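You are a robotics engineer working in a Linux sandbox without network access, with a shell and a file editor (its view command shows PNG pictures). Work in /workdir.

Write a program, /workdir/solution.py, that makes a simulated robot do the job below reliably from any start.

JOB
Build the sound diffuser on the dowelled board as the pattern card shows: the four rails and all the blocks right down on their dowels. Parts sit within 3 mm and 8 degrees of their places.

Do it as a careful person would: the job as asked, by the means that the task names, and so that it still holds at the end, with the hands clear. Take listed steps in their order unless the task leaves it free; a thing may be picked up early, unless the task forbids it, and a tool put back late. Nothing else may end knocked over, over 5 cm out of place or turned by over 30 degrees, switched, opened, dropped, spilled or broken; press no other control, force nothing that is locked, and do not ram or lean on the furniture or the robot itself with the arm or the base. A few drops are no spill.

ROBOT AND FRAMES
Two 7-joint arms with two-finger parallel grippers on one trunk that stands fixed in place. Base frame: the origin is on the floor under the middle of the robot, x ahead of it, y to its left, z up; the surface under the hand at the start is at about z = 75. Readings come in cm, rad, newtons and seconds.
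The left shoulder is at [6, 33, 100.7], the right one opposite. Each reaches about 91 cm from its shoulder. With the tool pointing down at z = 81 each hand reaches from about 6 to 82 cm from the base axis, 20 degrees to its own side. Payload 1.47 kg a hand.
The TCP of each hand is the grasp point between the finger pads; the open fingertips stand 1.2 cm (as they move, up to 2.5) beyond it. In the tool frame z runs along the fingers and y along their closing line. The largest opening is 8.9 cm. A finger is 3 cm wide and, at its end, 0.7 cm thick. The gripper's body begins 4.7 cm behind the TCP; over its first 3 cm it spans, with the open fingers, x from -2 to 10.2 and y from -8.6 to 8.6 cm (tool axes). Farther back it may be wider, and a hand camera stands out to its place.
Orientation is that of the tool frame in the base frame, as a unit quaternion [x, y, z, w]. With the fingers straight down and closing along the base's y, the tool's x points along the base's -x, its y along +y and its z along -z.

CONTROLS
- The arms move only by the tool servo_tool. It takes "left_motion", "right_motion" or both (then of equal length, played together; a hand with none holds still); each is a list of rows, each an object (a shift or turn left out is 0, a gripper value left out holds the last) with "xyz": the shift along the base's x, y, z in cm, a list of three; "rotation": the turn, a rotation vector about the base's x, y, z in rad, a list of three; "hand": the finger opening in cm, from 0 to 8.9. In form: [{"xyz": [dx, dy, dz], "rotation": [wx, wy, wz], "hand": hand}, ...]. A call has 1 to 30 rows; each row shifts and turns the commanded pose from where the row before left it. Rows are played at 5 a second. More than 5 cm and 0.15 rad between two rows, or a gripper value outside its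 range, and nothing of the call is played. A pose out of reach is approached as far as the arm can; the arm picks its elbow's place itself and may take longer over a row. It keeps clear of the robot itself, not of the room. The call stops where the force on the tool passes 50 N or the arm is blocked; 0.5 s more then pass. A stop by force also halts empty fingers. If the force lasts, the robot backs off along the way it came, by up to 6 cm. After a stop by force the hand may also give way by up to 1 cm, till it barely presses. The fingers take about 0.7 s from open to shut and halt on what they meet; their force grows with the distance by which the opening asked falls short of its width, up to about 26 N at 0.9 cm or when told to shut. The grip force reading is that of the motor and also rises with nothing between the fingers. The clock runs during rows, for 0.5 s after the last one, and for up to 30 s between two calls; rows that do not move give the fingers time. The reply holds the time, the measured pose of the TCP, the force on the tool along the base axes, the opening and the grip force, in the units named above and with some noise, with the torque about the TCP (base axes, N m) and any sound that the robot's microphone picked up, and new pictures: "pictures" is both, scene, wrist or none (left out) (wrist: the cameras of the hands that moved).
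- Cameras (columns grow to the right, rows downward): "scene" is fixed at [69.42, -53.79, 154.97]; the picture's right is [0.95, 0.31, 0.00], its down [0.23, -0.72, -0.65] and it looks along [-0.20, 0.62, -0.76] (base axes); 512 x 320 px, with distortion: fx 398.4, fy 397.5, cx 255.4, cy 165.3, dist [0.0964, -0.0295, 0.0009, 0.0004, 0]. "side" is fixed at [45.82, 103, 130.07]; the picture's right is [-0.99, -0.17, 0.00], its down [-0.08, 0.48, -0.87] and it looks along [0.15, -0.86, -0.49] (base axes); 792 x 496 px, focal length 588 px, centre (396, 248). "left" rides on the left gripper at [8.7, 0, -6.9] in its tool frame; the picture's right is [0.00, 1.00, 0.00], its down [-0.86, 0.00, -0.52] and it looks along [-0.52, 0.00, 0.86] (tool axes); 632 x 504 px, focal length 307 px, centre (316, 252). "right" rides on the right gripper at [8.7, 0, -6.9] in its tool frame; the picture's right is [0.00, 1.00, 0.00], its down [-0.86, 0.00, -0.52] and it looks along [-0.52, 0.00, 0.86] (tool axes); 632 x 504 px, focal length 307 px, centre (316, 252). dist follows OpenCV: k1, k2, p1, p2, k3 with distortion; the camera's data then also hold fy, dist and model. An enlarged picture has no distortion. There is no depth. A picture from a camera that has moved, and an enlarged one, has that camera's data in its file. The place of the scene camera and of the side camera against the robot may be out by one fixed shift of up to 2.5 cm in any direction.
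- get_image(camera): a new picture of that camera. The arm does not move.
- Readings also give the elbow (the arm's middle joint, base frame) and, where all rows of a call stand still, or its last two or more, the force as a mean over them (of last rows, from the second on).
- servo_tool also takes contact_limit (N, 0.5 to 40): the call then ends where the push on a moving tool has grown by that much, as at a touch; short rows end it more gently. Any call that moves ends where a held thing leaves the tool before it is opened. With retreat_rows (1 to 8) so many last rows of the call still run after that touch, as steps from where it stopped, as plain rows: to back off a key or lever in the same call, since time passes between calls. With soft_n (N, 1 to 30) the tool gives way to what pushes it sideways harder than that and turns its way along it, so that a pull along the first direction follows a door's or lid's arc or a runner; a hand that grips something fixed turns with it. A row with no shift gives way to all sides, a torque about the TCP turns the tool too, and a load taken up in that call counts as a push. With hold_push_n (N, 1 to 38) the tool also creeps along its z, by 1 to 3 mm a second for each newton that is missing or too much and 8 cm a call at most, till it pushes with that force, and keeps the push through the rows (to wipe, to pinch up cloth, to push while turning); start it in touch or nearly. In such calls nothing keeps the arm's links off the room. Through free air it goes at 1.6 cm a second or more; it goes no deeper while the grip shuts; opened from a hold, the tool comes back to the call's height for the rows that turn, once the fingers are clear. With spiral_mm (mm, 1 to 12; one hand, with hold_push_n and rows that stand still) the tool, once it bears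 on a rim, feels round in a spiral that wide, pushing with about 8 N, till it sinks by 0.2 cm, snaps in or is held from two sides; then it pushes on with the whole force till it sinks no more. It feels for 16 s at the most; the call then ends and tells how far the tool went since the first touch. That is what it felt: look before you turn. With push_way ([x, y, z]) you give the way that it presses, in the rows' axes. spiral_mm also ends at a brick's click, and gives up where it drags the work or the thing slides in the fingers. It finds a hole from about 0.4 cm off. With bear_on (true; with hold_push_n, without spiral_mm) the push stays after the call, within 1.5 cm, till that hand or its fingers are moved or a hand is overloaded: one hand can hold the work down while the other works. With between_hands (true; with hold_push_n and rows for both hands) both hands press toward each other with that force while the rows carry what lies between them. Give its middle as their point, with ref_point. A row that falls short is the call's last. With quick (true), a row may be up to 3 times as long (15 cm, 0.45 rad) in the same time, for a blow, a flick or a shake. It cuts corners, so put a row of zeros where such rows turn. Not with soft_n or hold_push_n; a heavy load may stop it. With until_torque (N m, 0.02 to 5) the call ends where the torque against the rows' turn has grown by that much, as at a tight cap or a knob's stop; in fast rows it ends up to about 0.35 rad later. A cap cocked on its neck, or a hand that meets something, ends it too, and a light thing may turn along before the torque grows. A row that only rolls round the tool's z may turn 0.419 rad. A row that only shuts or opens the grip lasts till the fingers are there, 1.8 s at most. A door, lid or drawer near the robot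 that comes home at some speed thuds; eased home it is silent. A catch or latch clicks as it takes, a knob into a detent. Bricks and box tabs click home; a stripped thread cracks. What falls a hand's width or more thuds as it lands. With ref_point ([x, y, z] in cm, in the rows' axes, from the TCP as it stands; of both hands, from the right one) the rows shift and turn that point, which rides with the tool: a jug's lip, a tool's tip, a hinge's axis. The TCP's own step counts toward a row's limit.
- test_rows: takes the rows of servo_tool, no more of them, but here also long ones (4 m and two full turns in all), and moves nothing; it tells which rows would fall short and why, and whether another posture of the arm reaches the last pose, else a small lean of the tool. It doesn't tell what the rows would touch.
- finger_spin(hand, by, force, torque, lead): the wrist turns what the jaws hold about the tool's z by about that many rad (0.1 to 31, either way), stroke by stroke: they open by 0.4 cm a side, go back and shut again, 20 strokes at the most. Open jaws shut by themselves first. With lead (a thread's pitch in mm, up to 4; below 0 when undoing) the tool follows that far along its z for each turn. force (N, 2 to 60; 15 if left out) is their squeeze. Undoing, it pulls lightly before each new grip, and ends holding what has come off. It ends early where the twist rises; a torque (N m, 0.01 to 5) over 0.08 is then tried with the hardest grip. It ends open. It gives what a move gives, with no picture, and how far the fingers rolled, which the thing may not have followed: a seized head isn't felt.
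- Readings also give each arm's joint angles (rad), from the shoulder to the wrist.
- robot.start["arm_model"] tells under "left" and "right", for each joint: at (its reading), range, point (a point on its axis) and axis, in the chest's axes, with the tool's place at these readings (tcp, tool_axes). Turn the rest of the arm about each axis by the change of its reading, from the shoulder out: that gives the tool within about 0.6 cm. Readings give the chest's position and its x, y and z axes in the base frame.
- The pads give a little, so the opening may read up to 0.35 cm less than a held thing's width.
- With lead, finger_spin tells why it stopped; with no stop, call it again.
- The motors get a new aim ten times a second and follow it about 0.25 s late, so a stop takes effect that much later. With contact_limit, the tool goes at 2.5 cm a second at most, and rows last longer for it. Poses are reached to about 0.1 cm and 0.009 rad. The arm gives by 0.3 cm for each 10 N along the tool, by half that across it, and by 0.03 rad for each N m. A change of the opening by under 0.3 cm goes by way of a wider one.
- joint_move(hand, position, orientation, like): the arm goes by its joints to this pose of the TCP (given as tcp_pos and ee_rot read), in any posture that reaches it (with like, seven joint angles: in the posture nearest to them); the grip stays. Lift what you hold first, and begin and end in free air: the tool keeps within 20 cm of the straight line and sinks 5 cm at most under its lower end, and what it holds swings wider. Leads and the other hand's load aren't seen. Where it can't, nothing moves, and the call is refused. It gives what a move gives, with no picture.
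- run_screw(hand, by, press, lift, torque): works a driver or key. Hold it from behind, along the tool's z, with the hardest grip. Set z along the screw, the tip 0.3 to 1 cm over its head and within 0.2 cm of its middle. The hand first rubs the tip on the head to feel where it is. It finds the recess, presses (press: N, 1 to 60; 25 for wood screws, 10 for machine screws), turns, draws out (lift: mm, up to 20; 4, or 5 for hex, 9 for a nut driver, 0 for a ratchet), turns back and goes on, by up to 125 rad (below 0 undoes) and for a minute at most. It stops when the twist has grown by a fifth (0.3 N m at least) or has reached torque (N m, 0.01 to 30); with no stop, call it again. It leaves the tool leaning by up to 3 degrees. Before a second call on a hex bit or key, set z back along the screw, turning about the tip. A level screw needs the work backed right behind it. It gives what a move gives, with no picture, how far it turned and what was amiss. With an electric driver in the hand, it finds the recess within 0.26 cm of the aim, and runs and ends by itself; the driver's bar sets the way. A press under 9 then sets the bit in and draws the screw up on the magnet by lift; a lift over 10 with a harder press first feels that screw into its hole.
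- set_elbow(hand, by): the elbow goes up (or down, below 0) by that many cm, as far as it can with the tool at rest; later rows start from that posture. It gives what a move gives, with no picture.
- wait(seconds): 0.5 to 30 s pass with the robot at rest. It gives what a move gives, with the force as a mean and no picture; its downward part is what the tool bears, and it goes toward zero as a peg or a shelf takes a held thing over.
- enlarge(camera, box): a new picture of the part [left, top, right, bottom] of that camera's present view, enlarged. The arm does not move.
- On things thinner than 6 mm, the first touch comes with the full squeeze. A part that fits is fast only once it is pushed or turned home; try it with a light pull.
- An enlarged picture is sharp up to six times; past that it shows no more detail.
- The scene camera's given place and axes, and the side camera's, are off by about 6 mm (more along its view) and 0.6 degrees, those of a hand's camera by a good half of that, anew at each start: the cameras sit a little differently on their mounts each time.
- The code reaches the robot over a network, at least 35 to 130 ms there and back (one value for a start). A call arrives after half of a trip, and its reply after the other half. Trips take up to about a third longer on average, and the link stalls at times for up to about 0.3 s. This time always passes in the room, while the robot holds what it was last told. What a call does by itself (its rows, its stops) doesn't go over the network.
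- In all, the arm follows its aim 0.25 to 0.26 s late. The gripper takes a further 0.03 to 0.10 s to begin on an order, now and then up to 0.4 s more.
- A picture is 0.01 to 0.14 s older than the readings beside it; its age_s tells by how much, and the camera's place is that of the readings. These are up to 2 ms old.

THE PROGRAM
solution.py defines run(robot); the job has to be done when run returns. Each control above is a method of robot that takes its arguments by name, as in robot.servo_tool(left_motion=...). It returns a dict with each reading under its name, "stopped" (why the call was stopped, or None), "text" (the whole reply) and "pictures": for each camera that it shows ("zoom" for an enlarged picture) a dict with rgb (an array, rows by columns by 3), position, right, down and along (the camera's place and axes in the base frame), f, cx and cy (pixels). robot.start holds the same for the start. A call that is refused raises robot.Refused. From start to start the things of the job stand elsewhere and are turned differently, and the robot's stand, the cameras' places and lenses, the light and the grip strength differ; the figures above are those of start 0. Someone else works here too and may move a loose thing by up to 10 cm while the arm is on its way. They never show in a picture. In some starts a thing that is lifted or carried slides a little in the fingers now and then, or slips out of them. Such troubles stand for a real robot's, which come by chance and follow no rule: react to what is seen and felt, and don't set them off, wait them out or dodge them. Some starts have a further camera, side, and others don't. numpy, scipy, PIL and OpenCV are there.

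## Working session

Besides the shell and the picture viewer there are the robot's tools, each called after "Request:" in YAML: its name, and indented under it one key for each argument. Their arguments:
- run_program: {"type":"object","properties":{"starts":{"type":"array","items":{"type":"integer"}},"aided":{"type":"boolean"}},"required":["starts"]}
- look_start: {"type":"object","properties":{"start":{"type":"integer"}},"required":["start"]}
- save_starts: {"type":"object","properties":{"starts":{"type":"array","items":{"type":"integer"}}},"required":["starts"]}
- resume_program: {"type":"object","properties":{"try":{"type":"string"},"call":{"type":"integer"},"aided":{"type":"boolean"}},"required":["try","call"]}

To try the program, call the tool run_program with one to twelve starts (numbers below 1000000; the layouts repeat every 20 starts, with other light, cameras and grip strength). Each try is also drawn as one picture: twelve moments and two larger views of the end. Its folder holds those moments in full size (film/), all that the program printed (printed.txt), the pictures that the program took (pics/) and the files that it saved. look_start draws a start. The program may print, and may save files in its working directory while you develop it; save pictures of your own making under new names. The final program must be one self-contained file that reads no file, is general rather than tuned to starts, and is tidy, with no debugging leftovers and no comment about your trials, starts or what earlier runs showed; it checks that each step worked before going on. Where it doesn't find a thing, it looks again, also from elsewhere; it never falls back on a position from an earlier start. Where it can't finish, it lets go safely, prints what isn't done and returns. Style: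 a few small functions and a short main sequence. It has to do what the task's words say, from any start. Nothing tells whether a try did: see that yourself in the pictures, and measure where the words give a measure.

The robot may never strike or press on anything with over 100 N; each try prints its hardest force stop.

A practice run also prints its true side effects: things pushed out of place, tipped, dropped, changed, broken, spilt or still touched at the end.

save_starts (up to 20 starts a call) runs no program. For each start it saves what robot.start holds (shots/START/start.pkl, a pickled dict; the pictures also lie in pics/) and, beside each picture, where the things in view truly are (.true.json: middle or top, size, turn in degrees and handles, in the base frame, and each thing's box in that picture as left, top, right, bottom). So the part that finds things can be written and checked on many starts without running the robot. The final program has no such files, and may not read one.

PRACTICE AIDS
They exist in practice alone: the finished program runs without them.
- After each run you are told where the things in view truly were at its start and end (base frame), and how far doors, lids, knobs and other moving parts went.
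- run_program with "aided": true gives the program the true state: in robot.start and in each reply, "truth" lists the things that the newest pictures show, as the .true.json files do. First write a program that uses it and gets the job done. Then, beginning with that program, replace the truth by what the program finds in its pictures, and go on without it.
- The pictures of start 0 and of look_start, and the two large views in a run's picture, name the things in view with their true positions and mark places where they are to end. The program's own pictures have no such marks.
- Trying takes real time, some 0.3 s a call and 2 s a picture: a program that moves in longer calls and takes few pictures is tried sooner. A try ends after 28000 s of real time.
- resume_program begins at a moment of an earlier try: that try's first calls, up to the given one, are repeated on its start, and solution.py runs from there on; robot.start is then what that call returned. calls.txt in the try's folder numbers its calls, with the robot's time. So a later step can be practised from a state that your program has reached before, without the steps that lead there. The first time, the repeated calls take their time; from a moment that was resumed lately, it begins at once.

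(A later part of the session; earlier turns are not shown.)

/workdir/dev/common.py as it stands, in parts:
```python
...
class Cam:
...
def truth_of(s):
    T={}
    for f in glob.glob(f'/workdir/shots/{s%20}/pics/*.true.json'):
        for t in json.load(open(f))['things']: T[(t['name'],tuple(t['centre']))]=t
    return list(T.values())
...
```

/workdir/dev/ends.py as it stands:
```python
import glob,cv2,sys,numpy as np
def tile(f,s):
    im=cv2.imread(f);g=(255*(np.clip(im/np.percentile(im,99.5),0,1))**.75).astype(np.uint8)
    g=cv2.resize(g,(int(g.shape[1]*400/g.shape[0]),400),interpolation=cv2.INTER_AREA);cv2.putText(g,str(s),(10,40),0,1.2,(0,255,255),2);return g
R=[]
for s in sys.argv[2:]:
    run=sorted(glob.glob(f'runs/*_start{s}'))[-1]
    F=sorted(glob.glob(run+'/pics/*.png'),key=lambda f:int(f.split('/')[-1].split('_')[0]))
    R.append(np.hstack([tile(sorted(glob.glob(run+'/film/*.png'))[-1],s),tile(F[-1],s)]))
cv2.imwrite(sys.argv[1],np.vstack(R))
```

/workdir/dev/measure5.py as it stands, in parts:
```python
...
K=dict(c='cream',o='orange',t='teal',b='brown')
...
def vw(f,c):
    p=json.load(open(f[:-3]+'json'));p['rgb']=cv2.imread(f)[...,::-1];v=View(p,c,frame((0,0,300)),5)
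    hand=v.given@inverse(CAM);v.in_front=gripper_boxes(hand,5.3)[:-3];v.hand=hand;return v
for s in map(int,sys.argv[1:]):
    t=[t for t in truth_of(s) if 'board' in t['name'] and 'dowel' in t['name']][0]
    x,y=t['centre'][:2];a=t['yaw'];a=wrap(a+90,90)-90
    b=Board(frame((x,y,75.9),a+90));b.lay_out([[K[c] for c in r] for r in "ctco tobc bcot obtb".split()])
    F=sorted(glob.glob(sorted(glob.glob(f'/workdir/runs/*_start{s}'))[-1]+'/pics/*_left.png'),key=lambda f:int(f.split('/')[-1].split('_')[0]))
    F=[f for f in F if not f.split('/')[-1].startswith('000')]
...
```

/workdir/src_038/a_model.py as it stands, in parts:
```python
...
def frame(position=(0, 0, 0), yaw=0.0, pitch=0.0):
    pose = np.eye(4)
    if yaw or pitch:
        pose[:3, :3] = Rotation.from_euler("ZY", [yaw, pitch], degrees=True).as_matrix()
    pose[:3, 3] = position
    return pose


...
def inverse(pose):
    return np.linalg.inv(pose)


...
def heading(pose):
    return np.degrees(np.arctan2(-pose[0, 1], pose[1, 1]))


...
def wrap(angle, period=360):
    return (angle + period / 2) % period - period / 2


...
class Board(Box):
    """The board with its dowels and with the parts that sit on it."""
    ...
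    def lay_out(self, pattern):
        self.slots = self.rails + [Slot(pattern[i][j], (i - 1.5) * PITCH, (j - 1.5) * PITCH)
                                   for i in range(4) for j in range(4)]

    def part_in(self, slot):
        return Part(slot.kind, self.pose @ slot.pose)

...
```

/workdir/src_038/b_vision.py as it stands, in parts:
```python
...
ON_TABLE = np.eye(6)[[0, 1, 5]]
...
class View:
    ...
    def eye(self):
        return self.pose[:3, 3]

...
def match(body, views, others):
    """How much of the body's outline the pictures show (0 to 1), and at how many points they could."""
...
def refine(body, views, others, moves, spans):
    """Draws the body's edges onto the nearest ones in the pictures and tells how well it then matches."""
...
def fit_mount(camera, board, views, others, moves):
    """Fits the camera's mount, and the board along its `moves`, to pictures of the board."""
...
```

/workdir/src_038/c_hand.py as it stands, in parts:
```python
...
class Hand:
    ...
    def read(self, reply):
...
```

View /workdir/pics/ends_038a.png

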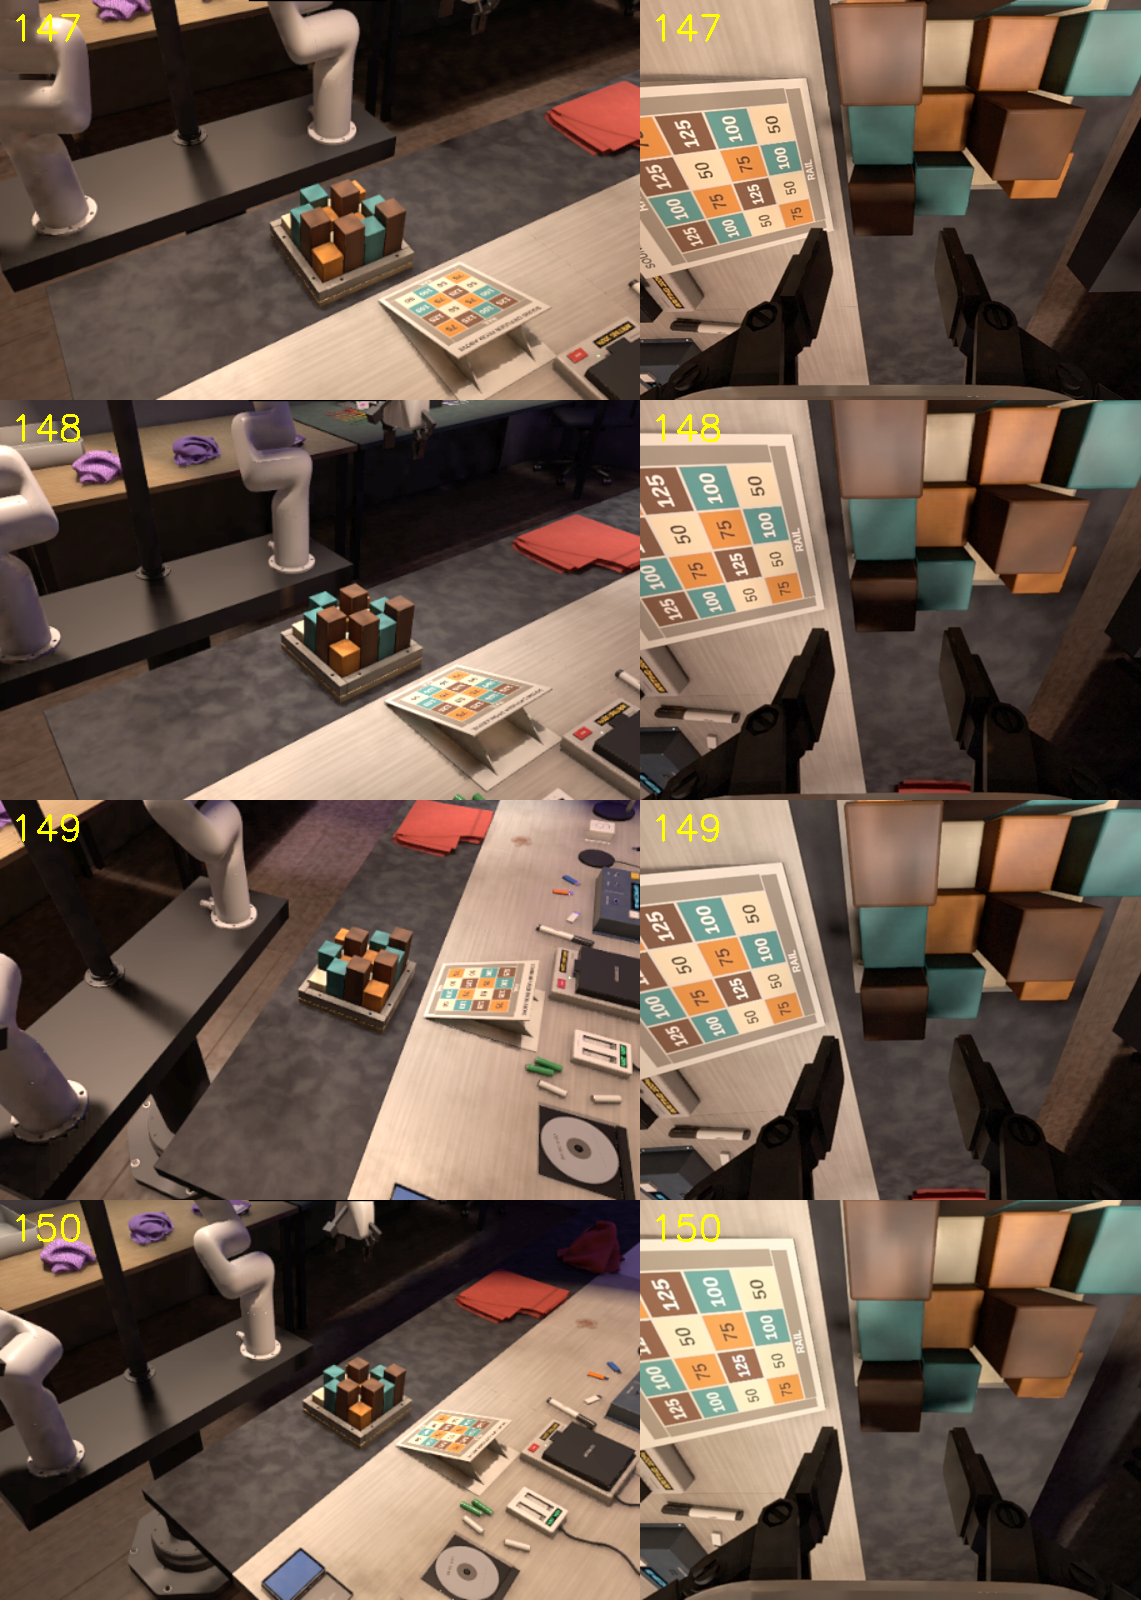

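View /workdir/pics/ends_038b.png

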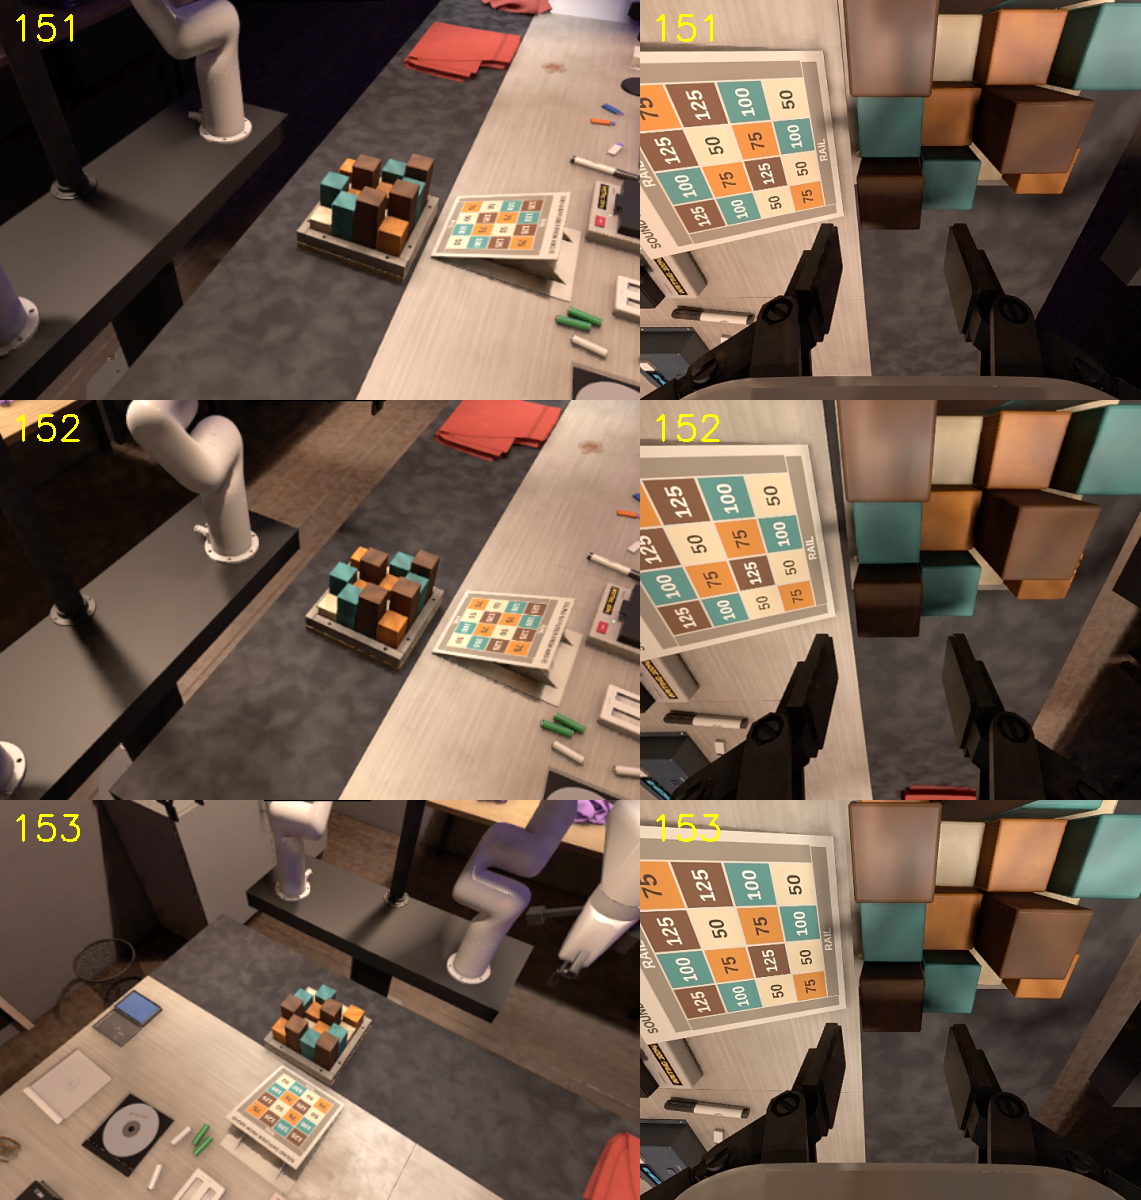

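View /workdir/pics/ends_038c.png

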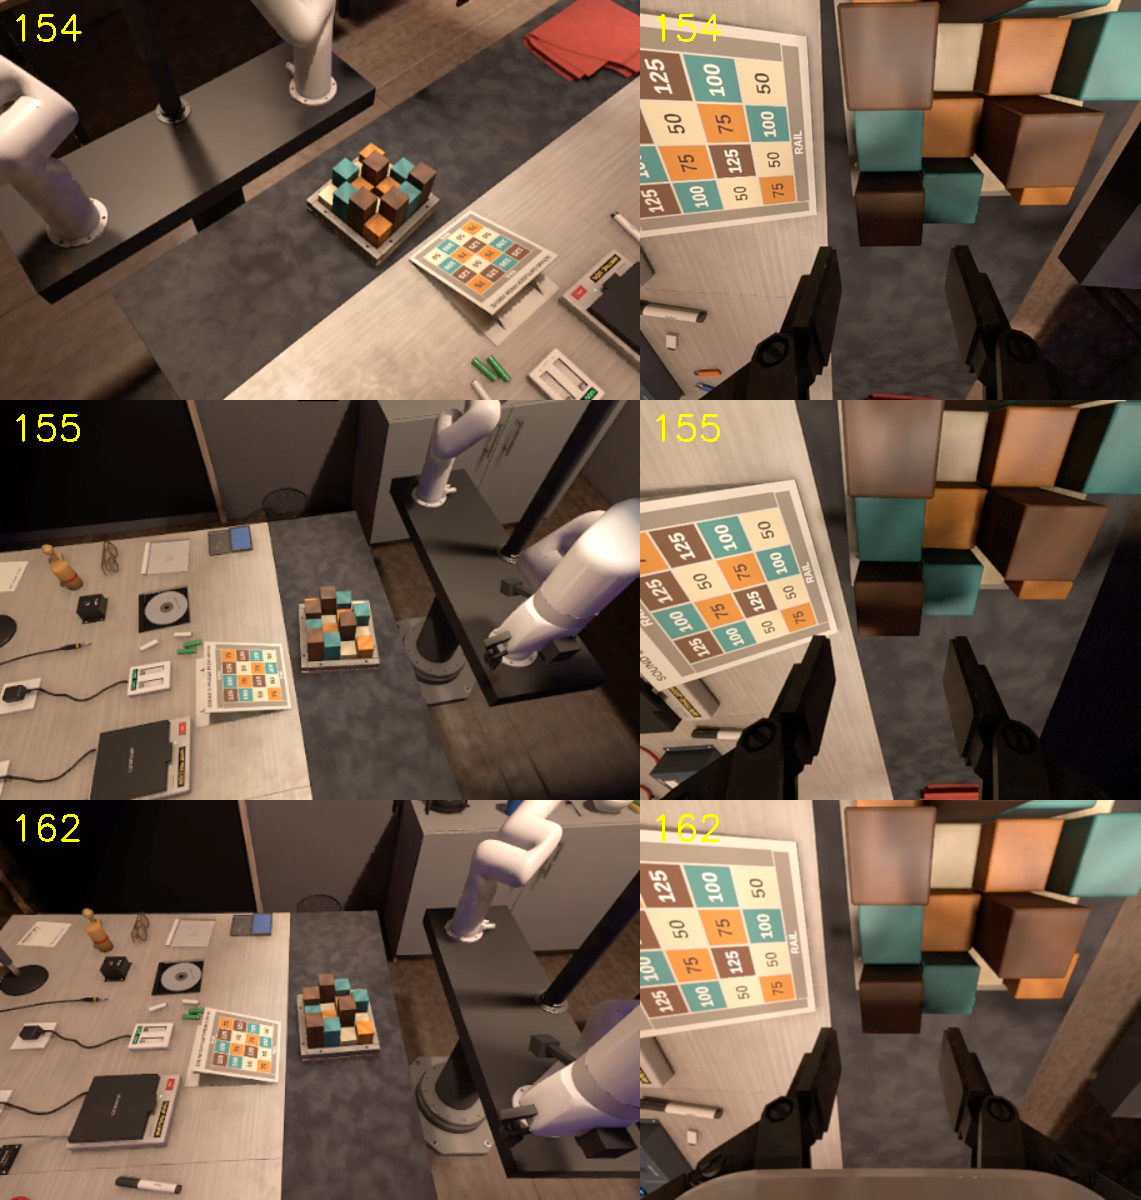

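```bash
cd /workdir && cat > dev/measure6.py <<'E'
src=open('/workdir/dev/measure5.py').read()
exec(src[:src.index('for s in map')])
# every brown and teal block, from each later picture that shows it well: median offset (mm) and turn
for s in map(int,sys.argv[1:]):
    t=[t for t in truth_of(s) if 'board' in t['name'] and 'dowel' in t['name']][0]
    x,y=t['centre'][:2];a=wrap(t['yaw']+90,90)
    b=Board(frame((x,y,75.9),a));b.lay_out([[K[c] for c in r] for r in "ctco tobc bcot obtb".split()])
    F=sorted(glob.glob(sorted(glob.glob(f'/workdir/runs/*_start{s}'))[-1]+'/pics/*_left.png'),key=lambda f:int(f.split('/')[-1].split('_')[0]))
    F=[f for f in F if not f.split('/')[-1].startswith('000')]
    c=Cam();fit_mount(c,b,[vw(f,c) for f in F[:5]],[],ON_TABLE)
    for sl in b.slots: sl.filled=True
    V=[vw(f,c) for f in F[-24:]];out=[]
    for sl in sorted((sl for sl in b.slots if sl.kind in('brown','teal')),key=lambda sl:sl.kind):
        sl.filled=False;E=[]
        for v in V:
            part=b.part_in(sl)
            if match(part,[v],[b])[1]>=20 and refine(part,[v],[b],np.eye(6)[[0,1,2,5]],(.08,.08,.5,.1))>.5:
                e=inverse(b.part_in(sl).pose)@part.pose;E.append([np.hypot(*e[:2,3])*10,e[2,3]*10,heading(e)])
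        sl.filled=True;m=np.median(E,0) if E else [np.nan]*3;out.append(f'{sl.kind[0]} {m[0]:.1f}/{m[1]:+.1f}/{m[2]:+.0f}d n{len(E)}')
    print(s,*out,sep=' | ',flush=True)
E
python3 dev/measure6.py 147 148 149 150 151 152 153 154 155 162
```

```text
147 | b 1.3/-2.6/+1d n5 | b 0.4/-1.3/-0d n14 | b 0.5/-1.8/+1d n10 | b 0.6/-2.8/-0d n4 | t 0.4/-2.2/+0d n13 | t 0.3/-2.0/-1d n13 | t 0.4/-1.9/-0d n11 | t 0.7/-2.2/-0d n9
148 | b 1.0/-3.0/-0d n11 | b 0.6/-2.0/-2d n8 | b 0.5/-2.7/+0d n16 | b 1.0/-0.0/+0d n3 | t 0.6/-2.2/+0d n14 | t 0.4/-2.4/+1d n14 | t 0.3/-2.4/+0d n15 | t 0.6/-2.2/+0d n14
149 | b 0.9/-2.9/+0d n8 | b 0.4/-0.8/+0d n4 | b 0.4/-1.6/+0d n13 | b 1.1/-1.8/+0d n2 | t 0.6/-1.8/+0d n14 | t 0.3/-1.4/-0d n12 | t 0.2/-1.9/+0d n14 | t 0.6/-1.6/-0d n14
150 | b 1.0/-3.5/+1d n9 | b 0.7/-1.6/+1d n4 | b 0.8/-1.7/-0d n12 | b 0.6/-1.3/+1d n2 | t 0.7/-2.5/-0d n8 | t 0.6/-1.4/+0d n4 | t 0.4/-1.7/+0d n17 | t 0.5/-2.3/+1d n10
151 | b 0.7/-1.5/+1d n7 | b 0.5/-1.2/-1d n8 | b 0.5/-1.1/-0d n4 | b 0.8/-0.7/-0d n4 | t 0.6/-1.5/+0d n14 | t 0.4/-1.2/-1d n15 | t 0.4/-1.4/-0d n12 | t 0.4/-0.7/+0d n12
152 | b 0.8/-2.0/+0d n10 | b 0.8/-1.4/+0d n6 | b 0.4/-1.2/-0d n13 | b 0.6/-1.4/+0d n4 | t 0.4/-1.6/+0d n10 | t 0.4/-1.7/-1d n11 | t 0.3/-2.0/+1d n11 | t 0.3/-0.6/+0d n10
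153 | b 0.7/-1.9/-0d n4 | b 0.5/-0.8/+0d n10 | b 0.4/-0.6/+1d n10 | b 0.6/-1.6/+1d n3 | t 0.5/-1.3/+0d n16 | t 0.4/-1.1/+0d n17 | t 0.3/-1.1/-0d n15 | t 0.5/-0.7/+0d n11
154 | b 1.4/-2.7/+2d n8 | b 1.0/-0.0/-1d n5 | b 0.7/-1.0/+1d n9 | b 0.8/-2.1/+0d n3 | t 1.2/-2.4/+1d n14 | t 0.8/-1.6/+1d n15 | t 0.9/-2.0/+0d n13 | t 0.9/-2.3/+1d n10
155 | b 1.0/-2.6/+0d n9 | b 0.5/-0.9/+0d n3 | b 0.4/-1.8/-0d n14 | b 0.9/+0.2/+0d n2 | t 0.4/-1.8/+0d n10 | t 0.4/-1.1/-0d n9 | t 0.4/-1.7/+1d n12 | t 0.4/-1.7/+0d n11
162 | b 0.6/-2.6/+1d n7 | b 0.6/-2.5/-0d n11 | b 0.8/-1.4/-0d n5 | b 1.2/-2.2/+0d n4 | t 0.7/-2.5/+1d n15 | t 0.4/-2.1/-0d n15 | t 0.6/-2.1/-1d n13 | t 0.5/-1.6/+0d n10
```

Request:
run_program:
  starts: [156,157,158,159,160,161,163,164,165,166]

```text
start 156: the program ran to its end; ended at 993 s after 518 calls; force stops 0; side effects: none; picture: runs/039_start156/film.png
truly, at the start (base frame, cm): dowelled board middle [49.4, 17.6, 76.7], turned -97.0 degrees; edge rail middle [51.0, 36.6, 76.3], turned 4.0 degrees; edge rail middle [50.1, 32.5, 76.3], turned 1.0 degrees; edge rail middle [52.8, 2.8, 76.3], turned -3.0 degrees; edge rail middle [50.2, -1.1, 76.3], turned -2.0 degrees; short diffuser block middle [37.6, 54.4, 77.5], turned -138.0 degrees; short diffuser block middle [36.4, 45.2, 77.5], turned -103.0 degrees; short diffuser block middle [37.7, -5.9, 77.5], turned -90.0 degrees; short diffuser block middle [36.5, -22.0, 77.5], turned 30.0 degrees; middle diffuser block middle [44.8, 52.4, 78.8], turned -91.0 degrees; middle diffuser block middle [35.3, 35.2, 78.8], turned -102.0 degrees; middle diffuser block middle [45.4, -7.0, 78.8], turned -101.0 degrees; middle diffuser block middle [48.2, -15.8, 78.8], turned -57.0 degrees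; long diffuser block middle [53.7, 51.2, 80.0], turned 125.0 degrees; long diffuser block middle [55.6, 43.5, 80.0], turned -93.0 degrees; long diffuser block middle [55.6, -8.4, 80.0], turned -103.0 degrees
truly, at the end (base frame, cm): dowelled board middle [49.4, 17.6, 76.7], turned -97.0 degrees; edge rail middle [58.9, 17.3, 78.1], turned -97.0 degrees; edge rail middle [49.8, 27.2, 78.1], turned -7.0 degrees; edge rail middle [39.9, 18.0, 78.1], turned -97.0 degrees; edge rail middle [49.0, 8.1, 78.1], turned 173.0 degrees; short diffuser block middle [51.3, 15.2, 79.3], turned -8.0 degrees; short diffuser block middle [48.1, 24.3, 79.3], turned -7.0 degrees; short diffuser block middle [43.3, 20.6, 79.3], turned 83.0 degrees; short diffuser block middle [42.2, 12.0, 79.3], turned 173.0 degrees; middle diffuser block middle [43.8, 24.8, 80.5], turned -8.0 degrees; middle diffuser block middle [55.0, 10.4, 80.5], turned 83.0 degrees; middle diffuser block middle [51.8, 19.5, 80.5], turned -7.0 degrees; middle diffuser block middle [47.0, 15.8, 80.5], turned 83.0 degrees; long diffuser block middle [52.4, 23.8, 81.8], turned 84.0 degrees; long diffuser block middle [46.5, 11.5, 81.8], turned -7.0 degrees; long diffuser block middle [42.7, 16.3, 81.8], turned -7.0 degrees
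the cream part is not right down on its dowels
the next cream part was not found
The diffuser is built.

start 157: the program ran to its end; ended at 971 s after 502 calls; force stops 0; side effects: none; picture: runs/039_start157/film.png
truly, at the start (base frame, cm): dowelled board middle [48.7, 29.6, 76.7], turned -91.0 degrees; edge rail middle [48.0, 48.0, 76.3], turned 2.0 degrees; edge rail middle [51.8, 42.8, 76.3], turned 0.0 degrees; edge rail middle [58.3, 12.3, 76.3], turned 0.0 degrees; edge rail middle [55.4, 7.5, 76.3], turned 6.0 degrees; short diffuser block middle [41.3, 66.6, 77.5], turned -53.0 degrees; short diffuser block middle [41.4, 53.5, 77.5], turned -113.0 degrees; short diffuser block middle [36.0, -1.8, 77.5], turned -117.0 degrees; short diffuser block middle [37.1, -12.0, 77.5], turned -135.0 degrees; middle diffuser block middle [36.3, 60.1, 78.8], turned -90.0 degrees; middle diffuser block middle [49.9, 55.0, 78.8], turned -106.0 degrees; middle diffuser block middle [44.6, -0.2, 78.8], turned -85.0 degrees; middle diffuser block middle [47.2, -10.3, 78.8], turned -158.0 degrees; long diffuser block middle [49.0, 68.6, 80.0], turned 7.0 degrees; long diffuser block middle [57.1, 54.3, 80.0], turned -71.0 degrees; long diffuser block middle [54.8, -0.4, 80.0], turned -119.0 degrees
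truly, at the end (base frame, cm): dowelled board middle [48.7, 29.6, 76.7], turned -91.0 degrees; edge rail middle [47.9, 39.0, 78.1], turned 0.0 degrees; edge rail middle [39.2, 28.9, 78.1], turned 89.0 degrees; edge rail middle [58.1, 30.3, 78.1], turned -91.0 degrees; edge rail middle [49.4, 20.1, 78.1], turned 0.0 degrees; short diffuser block middle [50.8, 27.4, 79.3], turned -1.0 degrees; short diffuser block middle [42.2, 31.8, 79.3], turned 90.0 degrees; short diffuser block middle [46.6, 36.0, 79.3], turned -91.0 degrees; short diffuser block middle [42.2, 23.2, 79.3], turned -1.0 degrees; middle diffuser block middle [46.5, 27.4, 80.5], turned 89.0 degrees; middle diffuser block middle [55.1, 23.1, 80.5], turned 179.0 degrees; middle diffuser block middle [50.8, 31.7, 80.5], turned -1.0 degrees; middle diffuser block middle [42.3, 36.1, 80.5], turned -1.0 degrees; long diffuser block middle [55.1, 31.6, 81.8], turned 179.0 degrees; long diffuser block middle [42.2, 27.5, 81.8], turned -91.0 degrees; long diffuser block middle [50.9, 36.0, 81.8], turned -91.0 degrees
the fingers missed the part
The diffuser is built.

start 158: the program ran to its end; ended at 1010 s after 529 calls; force stops 0; side effects: none; picture: runs/039_start158/film.png
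truly, at the start (base frame, cm): dowelled board middle [41.8, 13.7, 76.7], turned -93.0 degrees; edge rail middle [38.4, 34.3, 76.3], turned -5.0 degrees; edge rail middle [38.6, 28.2, 76.3], turned 5.0 degrees; edge rail middle [36.3, -2.6, 76.3], turned 1.0 degrees; edge rail middle [37.9, -6.6, 76.3], turned 1.0 degrees; short diffuser block middle [27.4, 46.7, 77.5], turned -92.0 degrees; short diffuser block middle [23.9, 29.7, 77.5], turned -90.0 degrees; short diffuser block middle [26.8, -14.0, 77.5], turned -74.0 degrees; short diffuser block middle [28.2, -22.6, 77.5], turned -75.0 degrees; middle diffuser block middle [34.9, 49.7, 78.8], turned -89.0 degrees; middle diffuser block middle [35.1, 42.6, 78.8], turned -95.0 degrees; middle diffuser block middle [37.7, -11.3, 78.8], turned -87.0 degrees; middle diffuser block middle [37.0, -22.3, 78.8], turned 78.0 degrees; long diffuser block middle [44.0, 50.4, 80.0], turned -84.0 degrees; long diffuser block middle [43.3, 39.9, 80.0], turned -97.0 degrees; long diffuser block middle [45.2, -13.0, 80.0], turned -95.0 degrees
truly, at the end (base frame, cm): dowelled board middle [41.8, 13.7, 76.7], turned -92.0 degrees; edge rail middle [32.3, 13.3, 78.1], turned 88.0 degrees; edge rail middle [41.4, 23.2, 78.1], turned -2.0 degrees; edge rail middle [42.2, 4.2, 78.1], turned -2.0 degrees; edge rail middle [51.3, 14.2, 78.1], turned 87.0 degrees; short diffuser block middle [43.9, 11.5, 79.3], turned 177.0 degrees; short diffuser block middle [39.9, 20.3, 79.3], turned -92.0 degrees; short diffuser block middle [35.5, 16.1, 79.3], turned 88.0 degrees; short diffuser block middle [35.1, 7.5, 79.3], turned 177.0 degrees; middle diffuser block middle [39.6, 11.6, 80.5], turned 87.0 degrees; middle diffuser block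 middle [44.1, 15.8, 80.5], turned 177.0 degrees; middle diffuser block middle [48.0, 7.0, 80.5], turned 88.0 degrees; middle diffuser block middle [35.6, 20.4, 80.5], turned -92.0 degrees; long diffuser block middle [35.3, 11.8, 81.8], turned -2.0 degrees; long diffuser block middle [39.4, 7.4, 81.8], turned -2.0 degrees; long diffuser block middle [44.2, 20.1, 81.8], turned -4.0 degrees
the rail part slipped out of the fingers
the orange part slipped out of the fingers
The diffuser is built.

start 159: the program ran to its end; ended at 1019 s after 538 calls; force stops 0; side effects: none; picture: runs/039_start159/film.png
truly, at the start (base frame, cm): dowelled board middle [44.3, 13.2, 76.7], turned -96.0 degrees; edge rail middle [45.9, 32.3, 76.3], turned -3.0 degrees; edge rail middle [47.7, 28.2, 76.3], turned 0.0 degrees; edge rail middle [42.9, -2.8, 76.3], turned -1.0 degrees; edge rail middle [46.8, -6.5, 76.3], turned 2.0 degrees; short diffuser block middle [43.8, 57.1, 77.5], turned 81.0 degrees; short diffuser block middle [32.3, 29.8, 77.5], turned -97.0 degrees; short diffuser block middle [41.6, -18.1, 77.5], turned -114.0 degrees; short diffuser block middle [33.1, -15.0, 77.5], turned 148.0 degrees; middle diffuser block middle [37.8, 45.2, 78.8], turned -86.0 degrees; middle diffuser block middle [39.7, 37.5, 78.8], turned -93.0 degrees; middle diffuser block middle [42.2, -11.6, 78.8], turned -82.0 degrees; middle diffuser block middle [53.0, -25.4, 78.8], turned -69.0 degrees; long diffuser block middle [48.3, 50.2, 80.0], turned -111.0 degrees; long diffuser block middle [48.5, 43.2, 80.0], turned -90.0 degrees; long diffuser block middle [49.1, -12.4, 80.0], turned -99.0 degrees
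truly, at the end (base frame, cm): dowelled board middle [44.3, 13.2, 76.7], turned -96.0 degrees; edge rail middle [53.8, 13.0, 78.1], turned -96.0 degrees; edge rail middle [34.8, 13.4, 78.1], turned 84.0 degrees; edge rail middle [44.4, 22.7, 78.1], turned 174.0 degrees; edge rail middle [44.1, 3.6, 78.1], turned -6.0 degrees; short diffuser block middle [46.2, 10.8, 79.3], turned -6.0 degrees; short diffuser block middle [38.1, 16.0, 79.3], turned 174.0 degrees; short diffuser block middle [37.2, 7.4, 79.3], turned 174.0 degrees; short diffuser block middle [42.8, 19.8, 79.3], turned -96.0 degrees; middle diffuser block middle [41.9, 11.2, 80.5], turned -6.0 degrees; middle diffuser block middle [46.6, 15.1, 80.5], turned -96.0 degrees; middle diffuser block middle [50.0, 6.1, 80.5], turned 175.0 degrees; middle diffuser block middle [38.5, 20.3, 80.5], turned 84.0 degrees; long diffuser block middle [47.0, 19.4, 81.8], turned -6.0 degrees; long diffuser block middle [37.6, 11.7, 81.8], turned -96.0 degrees; long diffuser block middle [41.5, 7.0, 81.8], turned 85.0 degrees
the fingers missed the part
The diffuser is built.

start 160: the program ran to its end; ended at 1277 s after 671 calls; force stops 0; side effects: none; picture: runs/039_start160/film.png
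truly, at the start (base frame, cm): dowelled board middle [55.8, 18.0, 76.7], turned -96.0 degrees; edge rail middle [55.0, 36.6, 76.3], turned -3.0 degrees; edge rail middle [56.8, 32.8, 76.3], turned 0.0 degrees; edge rail middle [55.7, 4.0, 76.3], turned -1.0 degrees; edge rail middle [60.1, -2.0, 76.3], turned -7.0 degrees; short diffuser block middle [50.7, 56.8, 77.5], turned -81.0 degrees; short diffuser block middle [41.0, 41.9, 77.5], turned -90.0 degrees; short diffuser block middle [40.3, -0.3, 77.5], turned -112.0 degrees; short diffuser block middle [45.9, -17.2, 77.5], turned -83.0 degrees; middle diffuser block middle [58.9, 56.3, 78.8], turned -64.0 degrees; middle diffuser block middle [52.0, 44.2, 78.8], turned -93.0 degrees; middle diffuser block middle [49.8, -8.0, 78.8], turned -81.0 degrees; middle diffuser block middle [53.7, -19.8, 78.8], turned -124.0 degrees; long diffuser block middle [64.7, 42.2, 80.0], turned -85.0 degrees; long diffuser block middle [58.1, 44.5, 80.0], turned -81.0 degrees; long diffuser block middle [57.9, -9.1, 80.0], turned -89.0 degrees
truly, at the end (base frame, cm): dowelled board middle [49.4, 19.7, 76.7], turned -96.0 degrees; edge rail middle [49.3, 10.2, 78.1], turned -6.0 degrees; edge rail middle [39.8, 19.9, 78.1], turned 84.0 degrees; edge rail middle [49.6, 29.2, 78.1], turned -6.0 degrees; edge rail middle [58.9, 19.5, 78.1], turned 84.0 degrees; short diffuser block middle [51.3, 17.3, 79.3], turned -5.0 degrees; short diffuser block middle [43.2, 22.5, 79.3], turned -6.0 degrees; short diffuser block middle [47.9, 26.3, 79.3], turned -96.0 degrees; short diffuser block middle [42.3, 13.9, 79.3], turned 84.0 degrees; middle diffuser block middle [47.1, 17.8, 80.5], turned -6.0 degrees; middle diffuser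 block middle [55.2, 12.6, 80.5], turned 84.0 degrees; middle diffuser block middle [51.8, 21.7, 80.5], turned -6.0 degrees; middle diffuser block middle [43.6, 26.8, 80.5], turned -6.0 degrees; long diffuser block middle [42.7, 18.2, 81.8], turned -96.0 degrees; long diffuser block middle [52.2, 25.9, 81.8], turned -5.0 degrees; long diffuser block middle [46.6, 13.5, 81.8], turned 175.0 degrees
the board is not where it was
the rail part slipped out of the fingers
the orange part slipped out of the fingers
The diffuser is built.

start 161: the program ran to its end; ended at 1219 s after 666 calls; force stops 0; side effects: none; picture: runs/039_start161/film.png
truly, at the start (base frame, cm): dowelled board middle [49.9, 22.8, 76.7], turned -100.0 degrees; edge rail middle [48.4, 42.8, 76.3], turned -11.0 degrees; edge rail middle [48.1, 37.6, 76.3], turned 2.0 degrees; edge rail middle [47.9, 8.0, 76.3], turned -2.0 degrees; edge rail middle [51.1, 3.1, 76.3], turned 6.0 degrees; short diffuser block middle [38.7, 60.1, 77.5], turned -104.0 degrees; short diffuser block middle [34.6, 46.2, 77.5], turned -86.0 degrees; short diffuser block middle [37.2, -0.3, 77.5], turned -74.0 degrees; short diffuser block middle [36.3, -7.9, 77.5], turned -73.0 degrees; middle diffuser block middle [46.3, 62.4, 78.8], turned 53.0 degrees; middle diffuser block middle [45.0, 51.7, 78.8], turned -66.0 degrees; middle diffuser block middle [45.8, -2.9, 78.8], turned -69.0 degrees; middle diffuser block middle [48.6, -13.5, 78.8], turned 144.0 degrees; long diffuser block middle [53.9, 59.2, 80.0], turned -93.0 degrees; long diffuser block middle [53.4, 51.0, 80.0], turned -125.0 degrees; long diffuser block middle [56.7, -3.8, 80.0], turned -117.0 degrees
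truly, at the end (base frame, cm): dowelled board middle [49.9, 22.8, 76.7], turned -100.0 degrees; edge rail middle [49.1, 13.3, 78.1], turned -10.0 degrees; edge rail middle [50.7, 32.3, 78.1], turned -10.0 degrees; edge rail middle [40.4, 23.6, 78.1], turned -100.0 degrees; edge rail middle [59.4, 22.0, 78.1], turned 80.0 degrees; short diffuser block middle [42.5, 17.5, 79.3], turned 80.0 degrees; short diffuser block middle [48.9, 29.5, 79.3], turned -99.0 degrees; short diffuser block middle [43.9, 26.0, 79.3], turned -10.0 degrees; short diffuser block middle [51.7, 20.3, 79.3], turned 81.0 degrees; middle diffuser block middle [44.7, 30.2, 80.5], turned 170.0 degrees; middle diffuser block middle [55.2, 15.4, 80.5], turned -10.0 degrees; middle diffuser block middle [47.4, 21.0, 80.5], turned 169.0 degrees; middle diffuser block middle [52.4, 24.5, 80.5], turned 170.0 degrees; long diffuser block middle [43.2, 21.7, 81.8], turned 80.0 degrees; long diffuser block middle [53.1, 28.8, 81.8], turned -10.0 degrees; long diffuser block middle [46.7, 16.8, 81.8], turned 80.0 degrees
the orange part is not where it was
the board is not where it was
the board is not where it was
something is in the way of the fingers
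the brown part slipped out of the fingers
the brown part is not right down on its dowels
The diffuser is built.

start 163: the program ran to its end; ended at 1012 s after 523 calls; force stops 0; side effects: none; picture: runs/039_start163/film.png
truly, at the start (base frame, cm): dowelled board middle [54.9, 24.7, 76.7], turned -88.0 degrees; edge rail middle [56.9, 42.4, 76.3], turned 5.0 degrees; edge rail middle [56.8, 37.8, 76.3], turned 0.0 degrees; edge rail middle [62.9, 9.2, 76.3], turned 3.0 degrees; edge rail middle [59.4, 3.9, 76.3], turned 3.0 degrees; short diffuser block middle [41.2, 55.8, 77.5], turned -71.0 degrees; short diffuser block middle [41.8, 45.3, 77.5], turned -64.0 degrees; short diffuser block middle [42.5, 0.0, 77.5], turned -65.0 degrees; short diffuser block middle [43.5, -13.4, 77.5], turned -78.0 degrees; middle diffuser block middle [50.2, 58.2, 78.8], turned -59.0 degrees; middle diffuser block middle [39.7, 36.9, 78.8], turned -87.0 degrees; middle diffuser block middle [53.8, -3.2, 78.8], turned -95.0 degrees; middle diffuser block middle [51.5, -12.5, 78.8], turned -62.0 degrees; long diffuser block middle [58.4, 56.0, 80.0], turned -82.0 degrees; long diffuser block middle [64.5, 49.5, 80.0], turned -79.0 degrees; long diffuser block middle [60.6, -3.9, 80.0], turned -92.0 degrees
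truly, at the end (base frame, cm): dowelled board middle [54.8, 24.7, 76.7], turned -87.0 degrees; edge rail middle [45.4, 23.4, 78.1], turned 93.0 degrees; edge rail middle [64.3, 25.9, 78.1], turned -87.0 degrees; edge rail middle [53.6, 34.1, 78.1], turned 2.0 degrees; edge rail middle [56.1, 15.2, 78.1], turned -177.0 degrees; short diffuser block middle [57.1, 22.6, 79.3], turned 2.0 degrees; short diffuser block middle [52.4, 31.0, 79.3], turned -86.0 degrees; short diffuser block middle [48.3, 26.5, 79.3], turned 92.0 degrees; short diffuser block middle [48.7, 17.9, 79.3], turned -178.0 degrees; middle diffuser block middle [52.8, 22.4, 80.5], turned 3.0 degrees; middle diffuser block middle [61.6, 18.5, 80.5], turned 93.0 degrees; middle diffuser block middle [56.9, 26.9, 80.5], turned 2.0 degrees; middle diffuser block middle [48.1, 30.8, 80.5], turned 2.0 degrees; long diffuser block middle [48.5, 22.2, 81.8], turned -87.0 degrees; long diffuser block middle [56.7, 31.2, 81.8], turned -88.0 degrees; long diffuser block middle [53.0, 18.1, 81.8], turned -177.0 degrees
The diffuser is built.

start 164: the program ran to its end; ended at 1056 s after 554 calls; force stops 0; side effects: none; picture: runs/039_start164/film.png
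truly, at the start (base frame, cm): dowelled board middle [50.0, 17.3, 76.7], turned -89.0 degrees; edge rail middle [51.0, 37.5, 76.3], turned -1.0 degrees; edge rail middle [49.6, 32.7, 76.3], turned 174.0 degrees; edge rail middle [55.5, 2.9, 76.3], turned 1.0 degrees; edge rail middle [51.9, -1.5, 76.3], turned 0.0 degrees; short diffuser block middle [38.9, 54.6, 77.5], turned -117.0 degrees; short diffuser block middle [36.5, 38.9, 77.5], turned -87.0 degrees; short diffuser block middle [35.5, -6.9, 77.5], turned -108.0 degrees; short diffuser block middle [36.8, -13.4, 77.5], turned -95.0 degrees; middle diffuser block middle [53.9, 58.4, 78.8], turned -179.0 degrees; middle diffuser block middle [45.4, 42.1, 78.8], turned -89.0 degrees; middle diffuser block middle [35.5, 1.1, 78.8], turned -60.0 degrees; middle diffuser block middle [45.8, -19.9, 78.8], turned -75.0 degrees; long diffuser block middle [54.6, 51.2, 80.0], turned -65.0 degrees; long diffuser block middle [54.0, 42.3, 80.0], turned -88.0 degrees; long diffuser block middle [53.5, -7.5, 80.0], turned -113.0 degrees
truly, at the end (base frame, cm): dowelled board middle [50.0, 17.2, 76.7], turned -89.0 degrees; edge rail middle [59.5, 18.2, 78.1], turned -89.0 degrees; edge rail middle [49.1, 26.7, 78.1], turned -179.0 degrees; edge rail middle [40.5, 16.3, 78.1], turned -89.0 degrees; edge rail middle [50.9, 7.8, 78.1], turned 1.0 degrees; short diffuser block middle [43.6, 10.7, 79.3], turned 91.0 degrees; short diffuser block middle [47.7, 23.7, 79.3], turned -89.0 degrees; short diffuser block middle [43.5, 19.3, 79.3], turned 1.0 degrees; short diffuser block middle [52.1, 15.1, 79.3], turned -179.0 degrees; middle diffuser block middle [43.4, 23.6, 80.5], turned -89.0 degrees; middle diffuser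 block middle [52.1, 19.4, 80.5], turned 1.0 degrees; middle diffuser block middle [56.5, 10.9, 80.5], turned -178.0 degrees; middle diffuser block middle [47.9, 15.0, 80.5], turned 91.0 degrees; long diffuser block middle [43.6, 15.0, 81.8], turned 1.0 degrees; long diffuser block middle [52.0, 23.7, 81.8], turned 1.0 degrees; long diffuser block middle [47.9, 10.8, 81.8], turned 91.0 degrees
the arm did not get where it should
the hand met something on its way
the fingers missed the part
The diffuser is built.

start 165: the program ran to its end; ended at 978 s after 530 calls; force stops 0; side effects: none; picture: runs/039_start165/film.png
truly, at the start (base frame, cm): dowelled board middle [55.0, 23.9, 76.7], turned -84.0 degrees; edge rail middle [57.7, 42.7, 76.3], turned 0.0 degrees; edge rail middle [54.4, 38.5, 76.3], turned -5.0 degrees; edge rail middle [58.6, 7.3, 76.3], turned 0.0 degrees; edge rail middle [58.2, 3.1, 76.3], turned 0.0 degrees; short diffuser block middle [44.5, 56.9, 77.5], turned -67.0 degrees; short diffuser block middle [40.5, 41.7, 77.5], turned -84.0 degrees; short diffuser block middle [43.7, -7.2, 77.5], turned -84.0 degrees; short diffuser block middle [44.9, -21.4, 77.5], turned -49.0 degrees; middle diffuser block middle [51.3, 61.7, 78.8], turned -96.0 degrees; middle diffuser block middle [51.6, 48.5, 78.8], turned -98.0 degrees; middle diffuser block middle [52.9, -3.0, 78.8], turned -87.0 degrees; middle diffuser block middle [51.4, -10.6, 78.8], turned -84.0 degrees; long diffuser block middle [58.1, 57.2, 80.0], turned 16.0 degrees; long diffuser block middle [62.8, 48.9, 80.0], turned -118.0 degrees; long diffuser block middle [59.2, -2.0, 80.0], turned -92.0 degrees
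truly, at the end (base frame, cm): dowelled board middle [55.0, 23.8, 76.7], turned -84.0 degrees; edge rail middle [64.4, 25.6, 78.1], turned -84.0 degrees; edge rail middle [53.2, 33.2, 78.1], turned 6.0 degrees; edge rail middle [45.7, 22.0, 78.1], turned 96.0 degrees; edge rail middle [56.9, 14.5, 78.1], turned -174.0 degrees; short diffuser block middle [57.4, 21.9, 79.3], turned 6.0 degrees; short diffuser block middle [52.2, 30.0, 79.3], turned -85.0 degrees; short diffuser block middle [48.4, 25.3, 79.3], turned 96.0 degrees; short diffuser block middle [49.3, 16.7, 79.3], turned -175.0 degrees; middle diffuser block middle [47.9, 29.6, 80.5], turned 95.0 degrees; middle diffuser block middle [62.1, 18.1, 80.5], turned 96.0 degrees; middle diffuser block middle [56.9, 26.2, 80.5], turned 7.0 degrees; middle diffuser block middle [53.1, 21.5, 80.5], turned 97.0 degrees; long diffuser block middle [48.9, 21.0, 81.8], turned 6.0 degrees; long diffuser block middle [53.6, 17.2, 81.8], turned 96.0 degrees; long diffuser block middle [56.5, 30.5, 81.8], turned -84.0 degrees
The diffuser is built.

start 166: the program ran to its end; ended at 967 s after 503 calls; force stops 0; side effects: none; picture: runs/039_start166/film.png
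truly, at the start (base frame, cm): dowelled board middle [41.1, 17.6, 76.7], turned -96.0 degrees; edge rail middle [40.8, 36.9, 76.3], turned 1.0 degrees; edge rail middle [38.5, 31.8, 76.3], turned 2.0 degrees; edge rail middle [40.9, 3.4, 76.3], turned 1.0 degrees; edge rail middle [42.9, -0.6, 76.3], turned -3.0 degrees; short diffuser block middle [29.1, 63.4, 77.5], turned -22.0 degrees; short diffuser block middle [24.6, 33.5, 77.5], turned -109.0 degrees; short diffuser block middle [35.7, -11.5, 77.5], turned -87.0 degrees; short diffuser block middle [35.8, -29.5, 77.5], turned 18.0 degrees; middle diffuser block middle [37.1, 50.4, 78.8], turned -95.0 degrees; middle diffuser block middle [35.3, 43.4, 78.8], turned -91.0 degrees; middle diffuser block middle [25.1, -0.2, 78.8], turned -101.0 degrees; middle diffuser block middle [33.5, -17.6, 78.8], turned -95.0 degrees; long diffuser block middle [44.0, 51.1, 80.0], turned -105.0 degrees; long diffuser block middle [42.7, 43.1, 80.0], turned -101.0 degrees; long diffuser block middle [43.3, -8.4, 80.0], turned -80.0 degrees
truly, at the end (base frame, cm): dowelled board middle [41.1, 17.6, 76.7], turned -96.0 degrees; edge rail middle [31.6, 17.8, 78.1], turned 84.0 degrees; edge rail middle [41.3, 27.1, 78.1], turned -6.0 degrees; edge rail middle [40.9, 8.1, 78.1], turned -6.0 degrees; edge rail middle [50.7, 17.3, 78.1], turned 84.0 degrees; short diffuser block middle [39.7, 24.2, 79.3], turned 84.0 degrees; short diffuser block middle [34.9, 20.4, 79.3], turned -6.0 degrees; short diffuser block middle [43.0, 15.2, 79.3], turned 174.0 degrees; short diffuser block middle [34.0, 11.9, 79.3], turned 174.0 degrees; middle diffuser block middle [35.4, 24.7, 80.5], turned -6.0 degrees; middle diffuser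 block middle [43.5, 19.5, 80.5], turned -97.0 degrees; middle diffuser block middle [38.8, 15.6, 80.5], turned 84.0 degrees; middle diffuser block middle [46.8, 10.4, 80.5], turned 84.0 degrees; long diffuser block middle [34.5, 16.2, 81.8], turned 84.0 degrees; long diffuser block middle [38.3, 11.4, 81.8], turned 174.0 degrees; long diffuser block middle [44.0, 23.7, 81.8], turned -7.0 degrees
The diffuser is built.
```

```bash
cd /workdir; python3 dev/ends.py pics/ends_039a.png 156 160 161 && python3 dev/ends.py pics/ends_039b.png 157 158 159 163 && python3 dev/ends.py pics/ends_039c.png 164 165 166
sed -i 's/^    V=\[vw(f,c) for f in F\[-24:\]\];out=\[\]/&\n    if s==160:\n        b.pose[:2,3]=(49.35,19.7);refine(b,V[-6:],[],ON_TABLE,(.3,.3,.02));refine(b,V[-6:],[],ON_TABLE,(.3,.3,.02))/' dev/measure6.py
python3 dev/measure6.py 156 157 158 159 160 161 163 164 165 166; cat runs/03[89]*/printed.txt | sed 's/the [a-z]* part/the part/' | sort | uniq -c; grep -l slipped runs/03[89]*/printed.txt | wc -l; cmp solution.py runs/039_start156/solution.py && cmp solution.py final_038.py && echo same; grep -nE "open\(|pickle|#.*(start [0-9]|trial|debug)" solution.py; grep -n "^import\|^from\|print(" solution.py
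```

```text
156 | b 0.8/-2.7/+0d n7 | b 0.7/-0.0/+0d n3 | b 0.6/-1.8/+0d n10 | b 0.4/-1.8/+0d n2 | t 0.9/-2.3/+1d n12 | t 0.6/-1.2/-0d n11 | t 0.6/-2.0/+1d n12 | t 0.4/-1.4/+0d n9
157 | b 0.7/-1.9/+0d n8 | b 0.6/-0.8/+0d n4 | b 0.6/-0.8/+0d n14 | b 0.4/-1.1/-0d n3 | t 0.4/-1.5/+0d n11 | t 0.3/-1.4/+1d n12 | t 0.4/-1.2/-0d n12 | t 0.6/-1.1/+0d n11
158 | b 1.1/-3.2/+0d n4 | b 0.6/-1.7/+0d n11 | b 0.6/-1.3/+1d n12 | b 0.6/-1.4/-1d n3 | t 0.5/-2.1/+0d n13 | t 0.7/-2.0/+0d n17 | t 0.4/-1.7/-1d n11 | t 0.7/-1.9/-0d n9
159 | b 0.8/-2.8/-0d n10 | b 0.7/-0.0/+0d n7 | b 0.5/-1.6/-0d n8 | b 0.6/+0.3/-0d n2 | t 0.5/-2.2/+0d n13 | t 0.3/-2.0/+1d n11 | t 0.2/-2.3/-0d n12 | t 0.4/-1.3/-0d n10
160 | b 1.1/-3.2/-1d n7 | b 0.6/-1.8/-0d n4 | b 0.6/-2.3/+0d n14 | b 0.5/-2.8/-0d n1 | t 1.0/-2.1/+0d n10 | t 0.5/-2.2/-1d n10 | t 0.6/-2.4/+1d n13 | t 0.8/-1.8/-0d n13
161 | b 0.9/-3.0/-1d n15 | b 0.8/-1.6/+0d n9 | b 0.8/-2.1/-1d n14 | b 0.6/-1.2/+1d n4 | t 0.5/-2.2/+0d n11 | t 0.5/-1.4/-0d n7 | t 0.6/-1.9/-0d n16 | t 0.6/-1.5/+0d n11
163 | b 1.0/-2.8/-0d n10 | b 0.3/-0.4/-0d n4 | b 0.7/-1.5/+1d n10 | b 0.9/-2.1/+0d n4 | t 0.7/-1.6/+1d n10 | t 0.3/-1.6/+1d n9 | t 0.7/-1.6/-0d n15 | t 0.4/-1.3/+0d n16
164 | b 0.8/-2.8/-0d n7 | b 0.3/-1.8/+0d n3 | b 0.4/-1.6/+1d n14 | b 0.9/-1.7/-0d n3 | t 0.5/-2.0/+0d n12 | t 0.3/-1.6/+1d n10 | t 0.5/-1.9/-0d n11 | t 0.3/-1.6/-0d n13
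165 | b 0.8/-2.3/-1d n10 | b 0.6/-0.4/+0d n5 | b 0.5/-1.2/-0d n10 | b 0.8/-2.1/+1d n4 | t 0.4/-2.1/-0d n11 | t 0.4/-1.7/+1d n10 | t 0.5/-1.7/-0d n15 | t 0.4/-0.9/+1d n13
166 | b 0.6/-1.7/+0d n10 | b 0.6/-0.6/-0d n4 | b 0.4/-0.7/+0d n8 | b 0.4/-3.2/-0d n3 | t 0.5/-1.4/+0d n11 | t 0.4/-0.9/+0d n14 | t 0.3/-1.4/-0d n14 | t 0.4/+0.5/-0d n10
     20 The diffuser is built.
      1 something is in the way of the fingers
      1 the arm did not get where it should
      3 the board is not where it was
      3 the fingers missed the part
      1 the hand met something on its way
      1 the next cream part was not found
      2 the part is not right down on its dowels
      1 the part is not where it was
     23 the part slipped out of the fingers
9
same
7:import collections
8:import contextlib
9:import copy
10:import itertools
12:import cv2
13:import numpy as np
14:from scipy.optimize import linear_sum_assignment
15:from scipy.spatial import Delaunay
16:from scipy.spatial.transform import Rotation
910:        print(trouble)
1531:                print(trouble)
1543:        print("Not done, still to be seated: " + ", ".join(left) if left else "The diffuser is built.")
1552:        print(refusal)
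```

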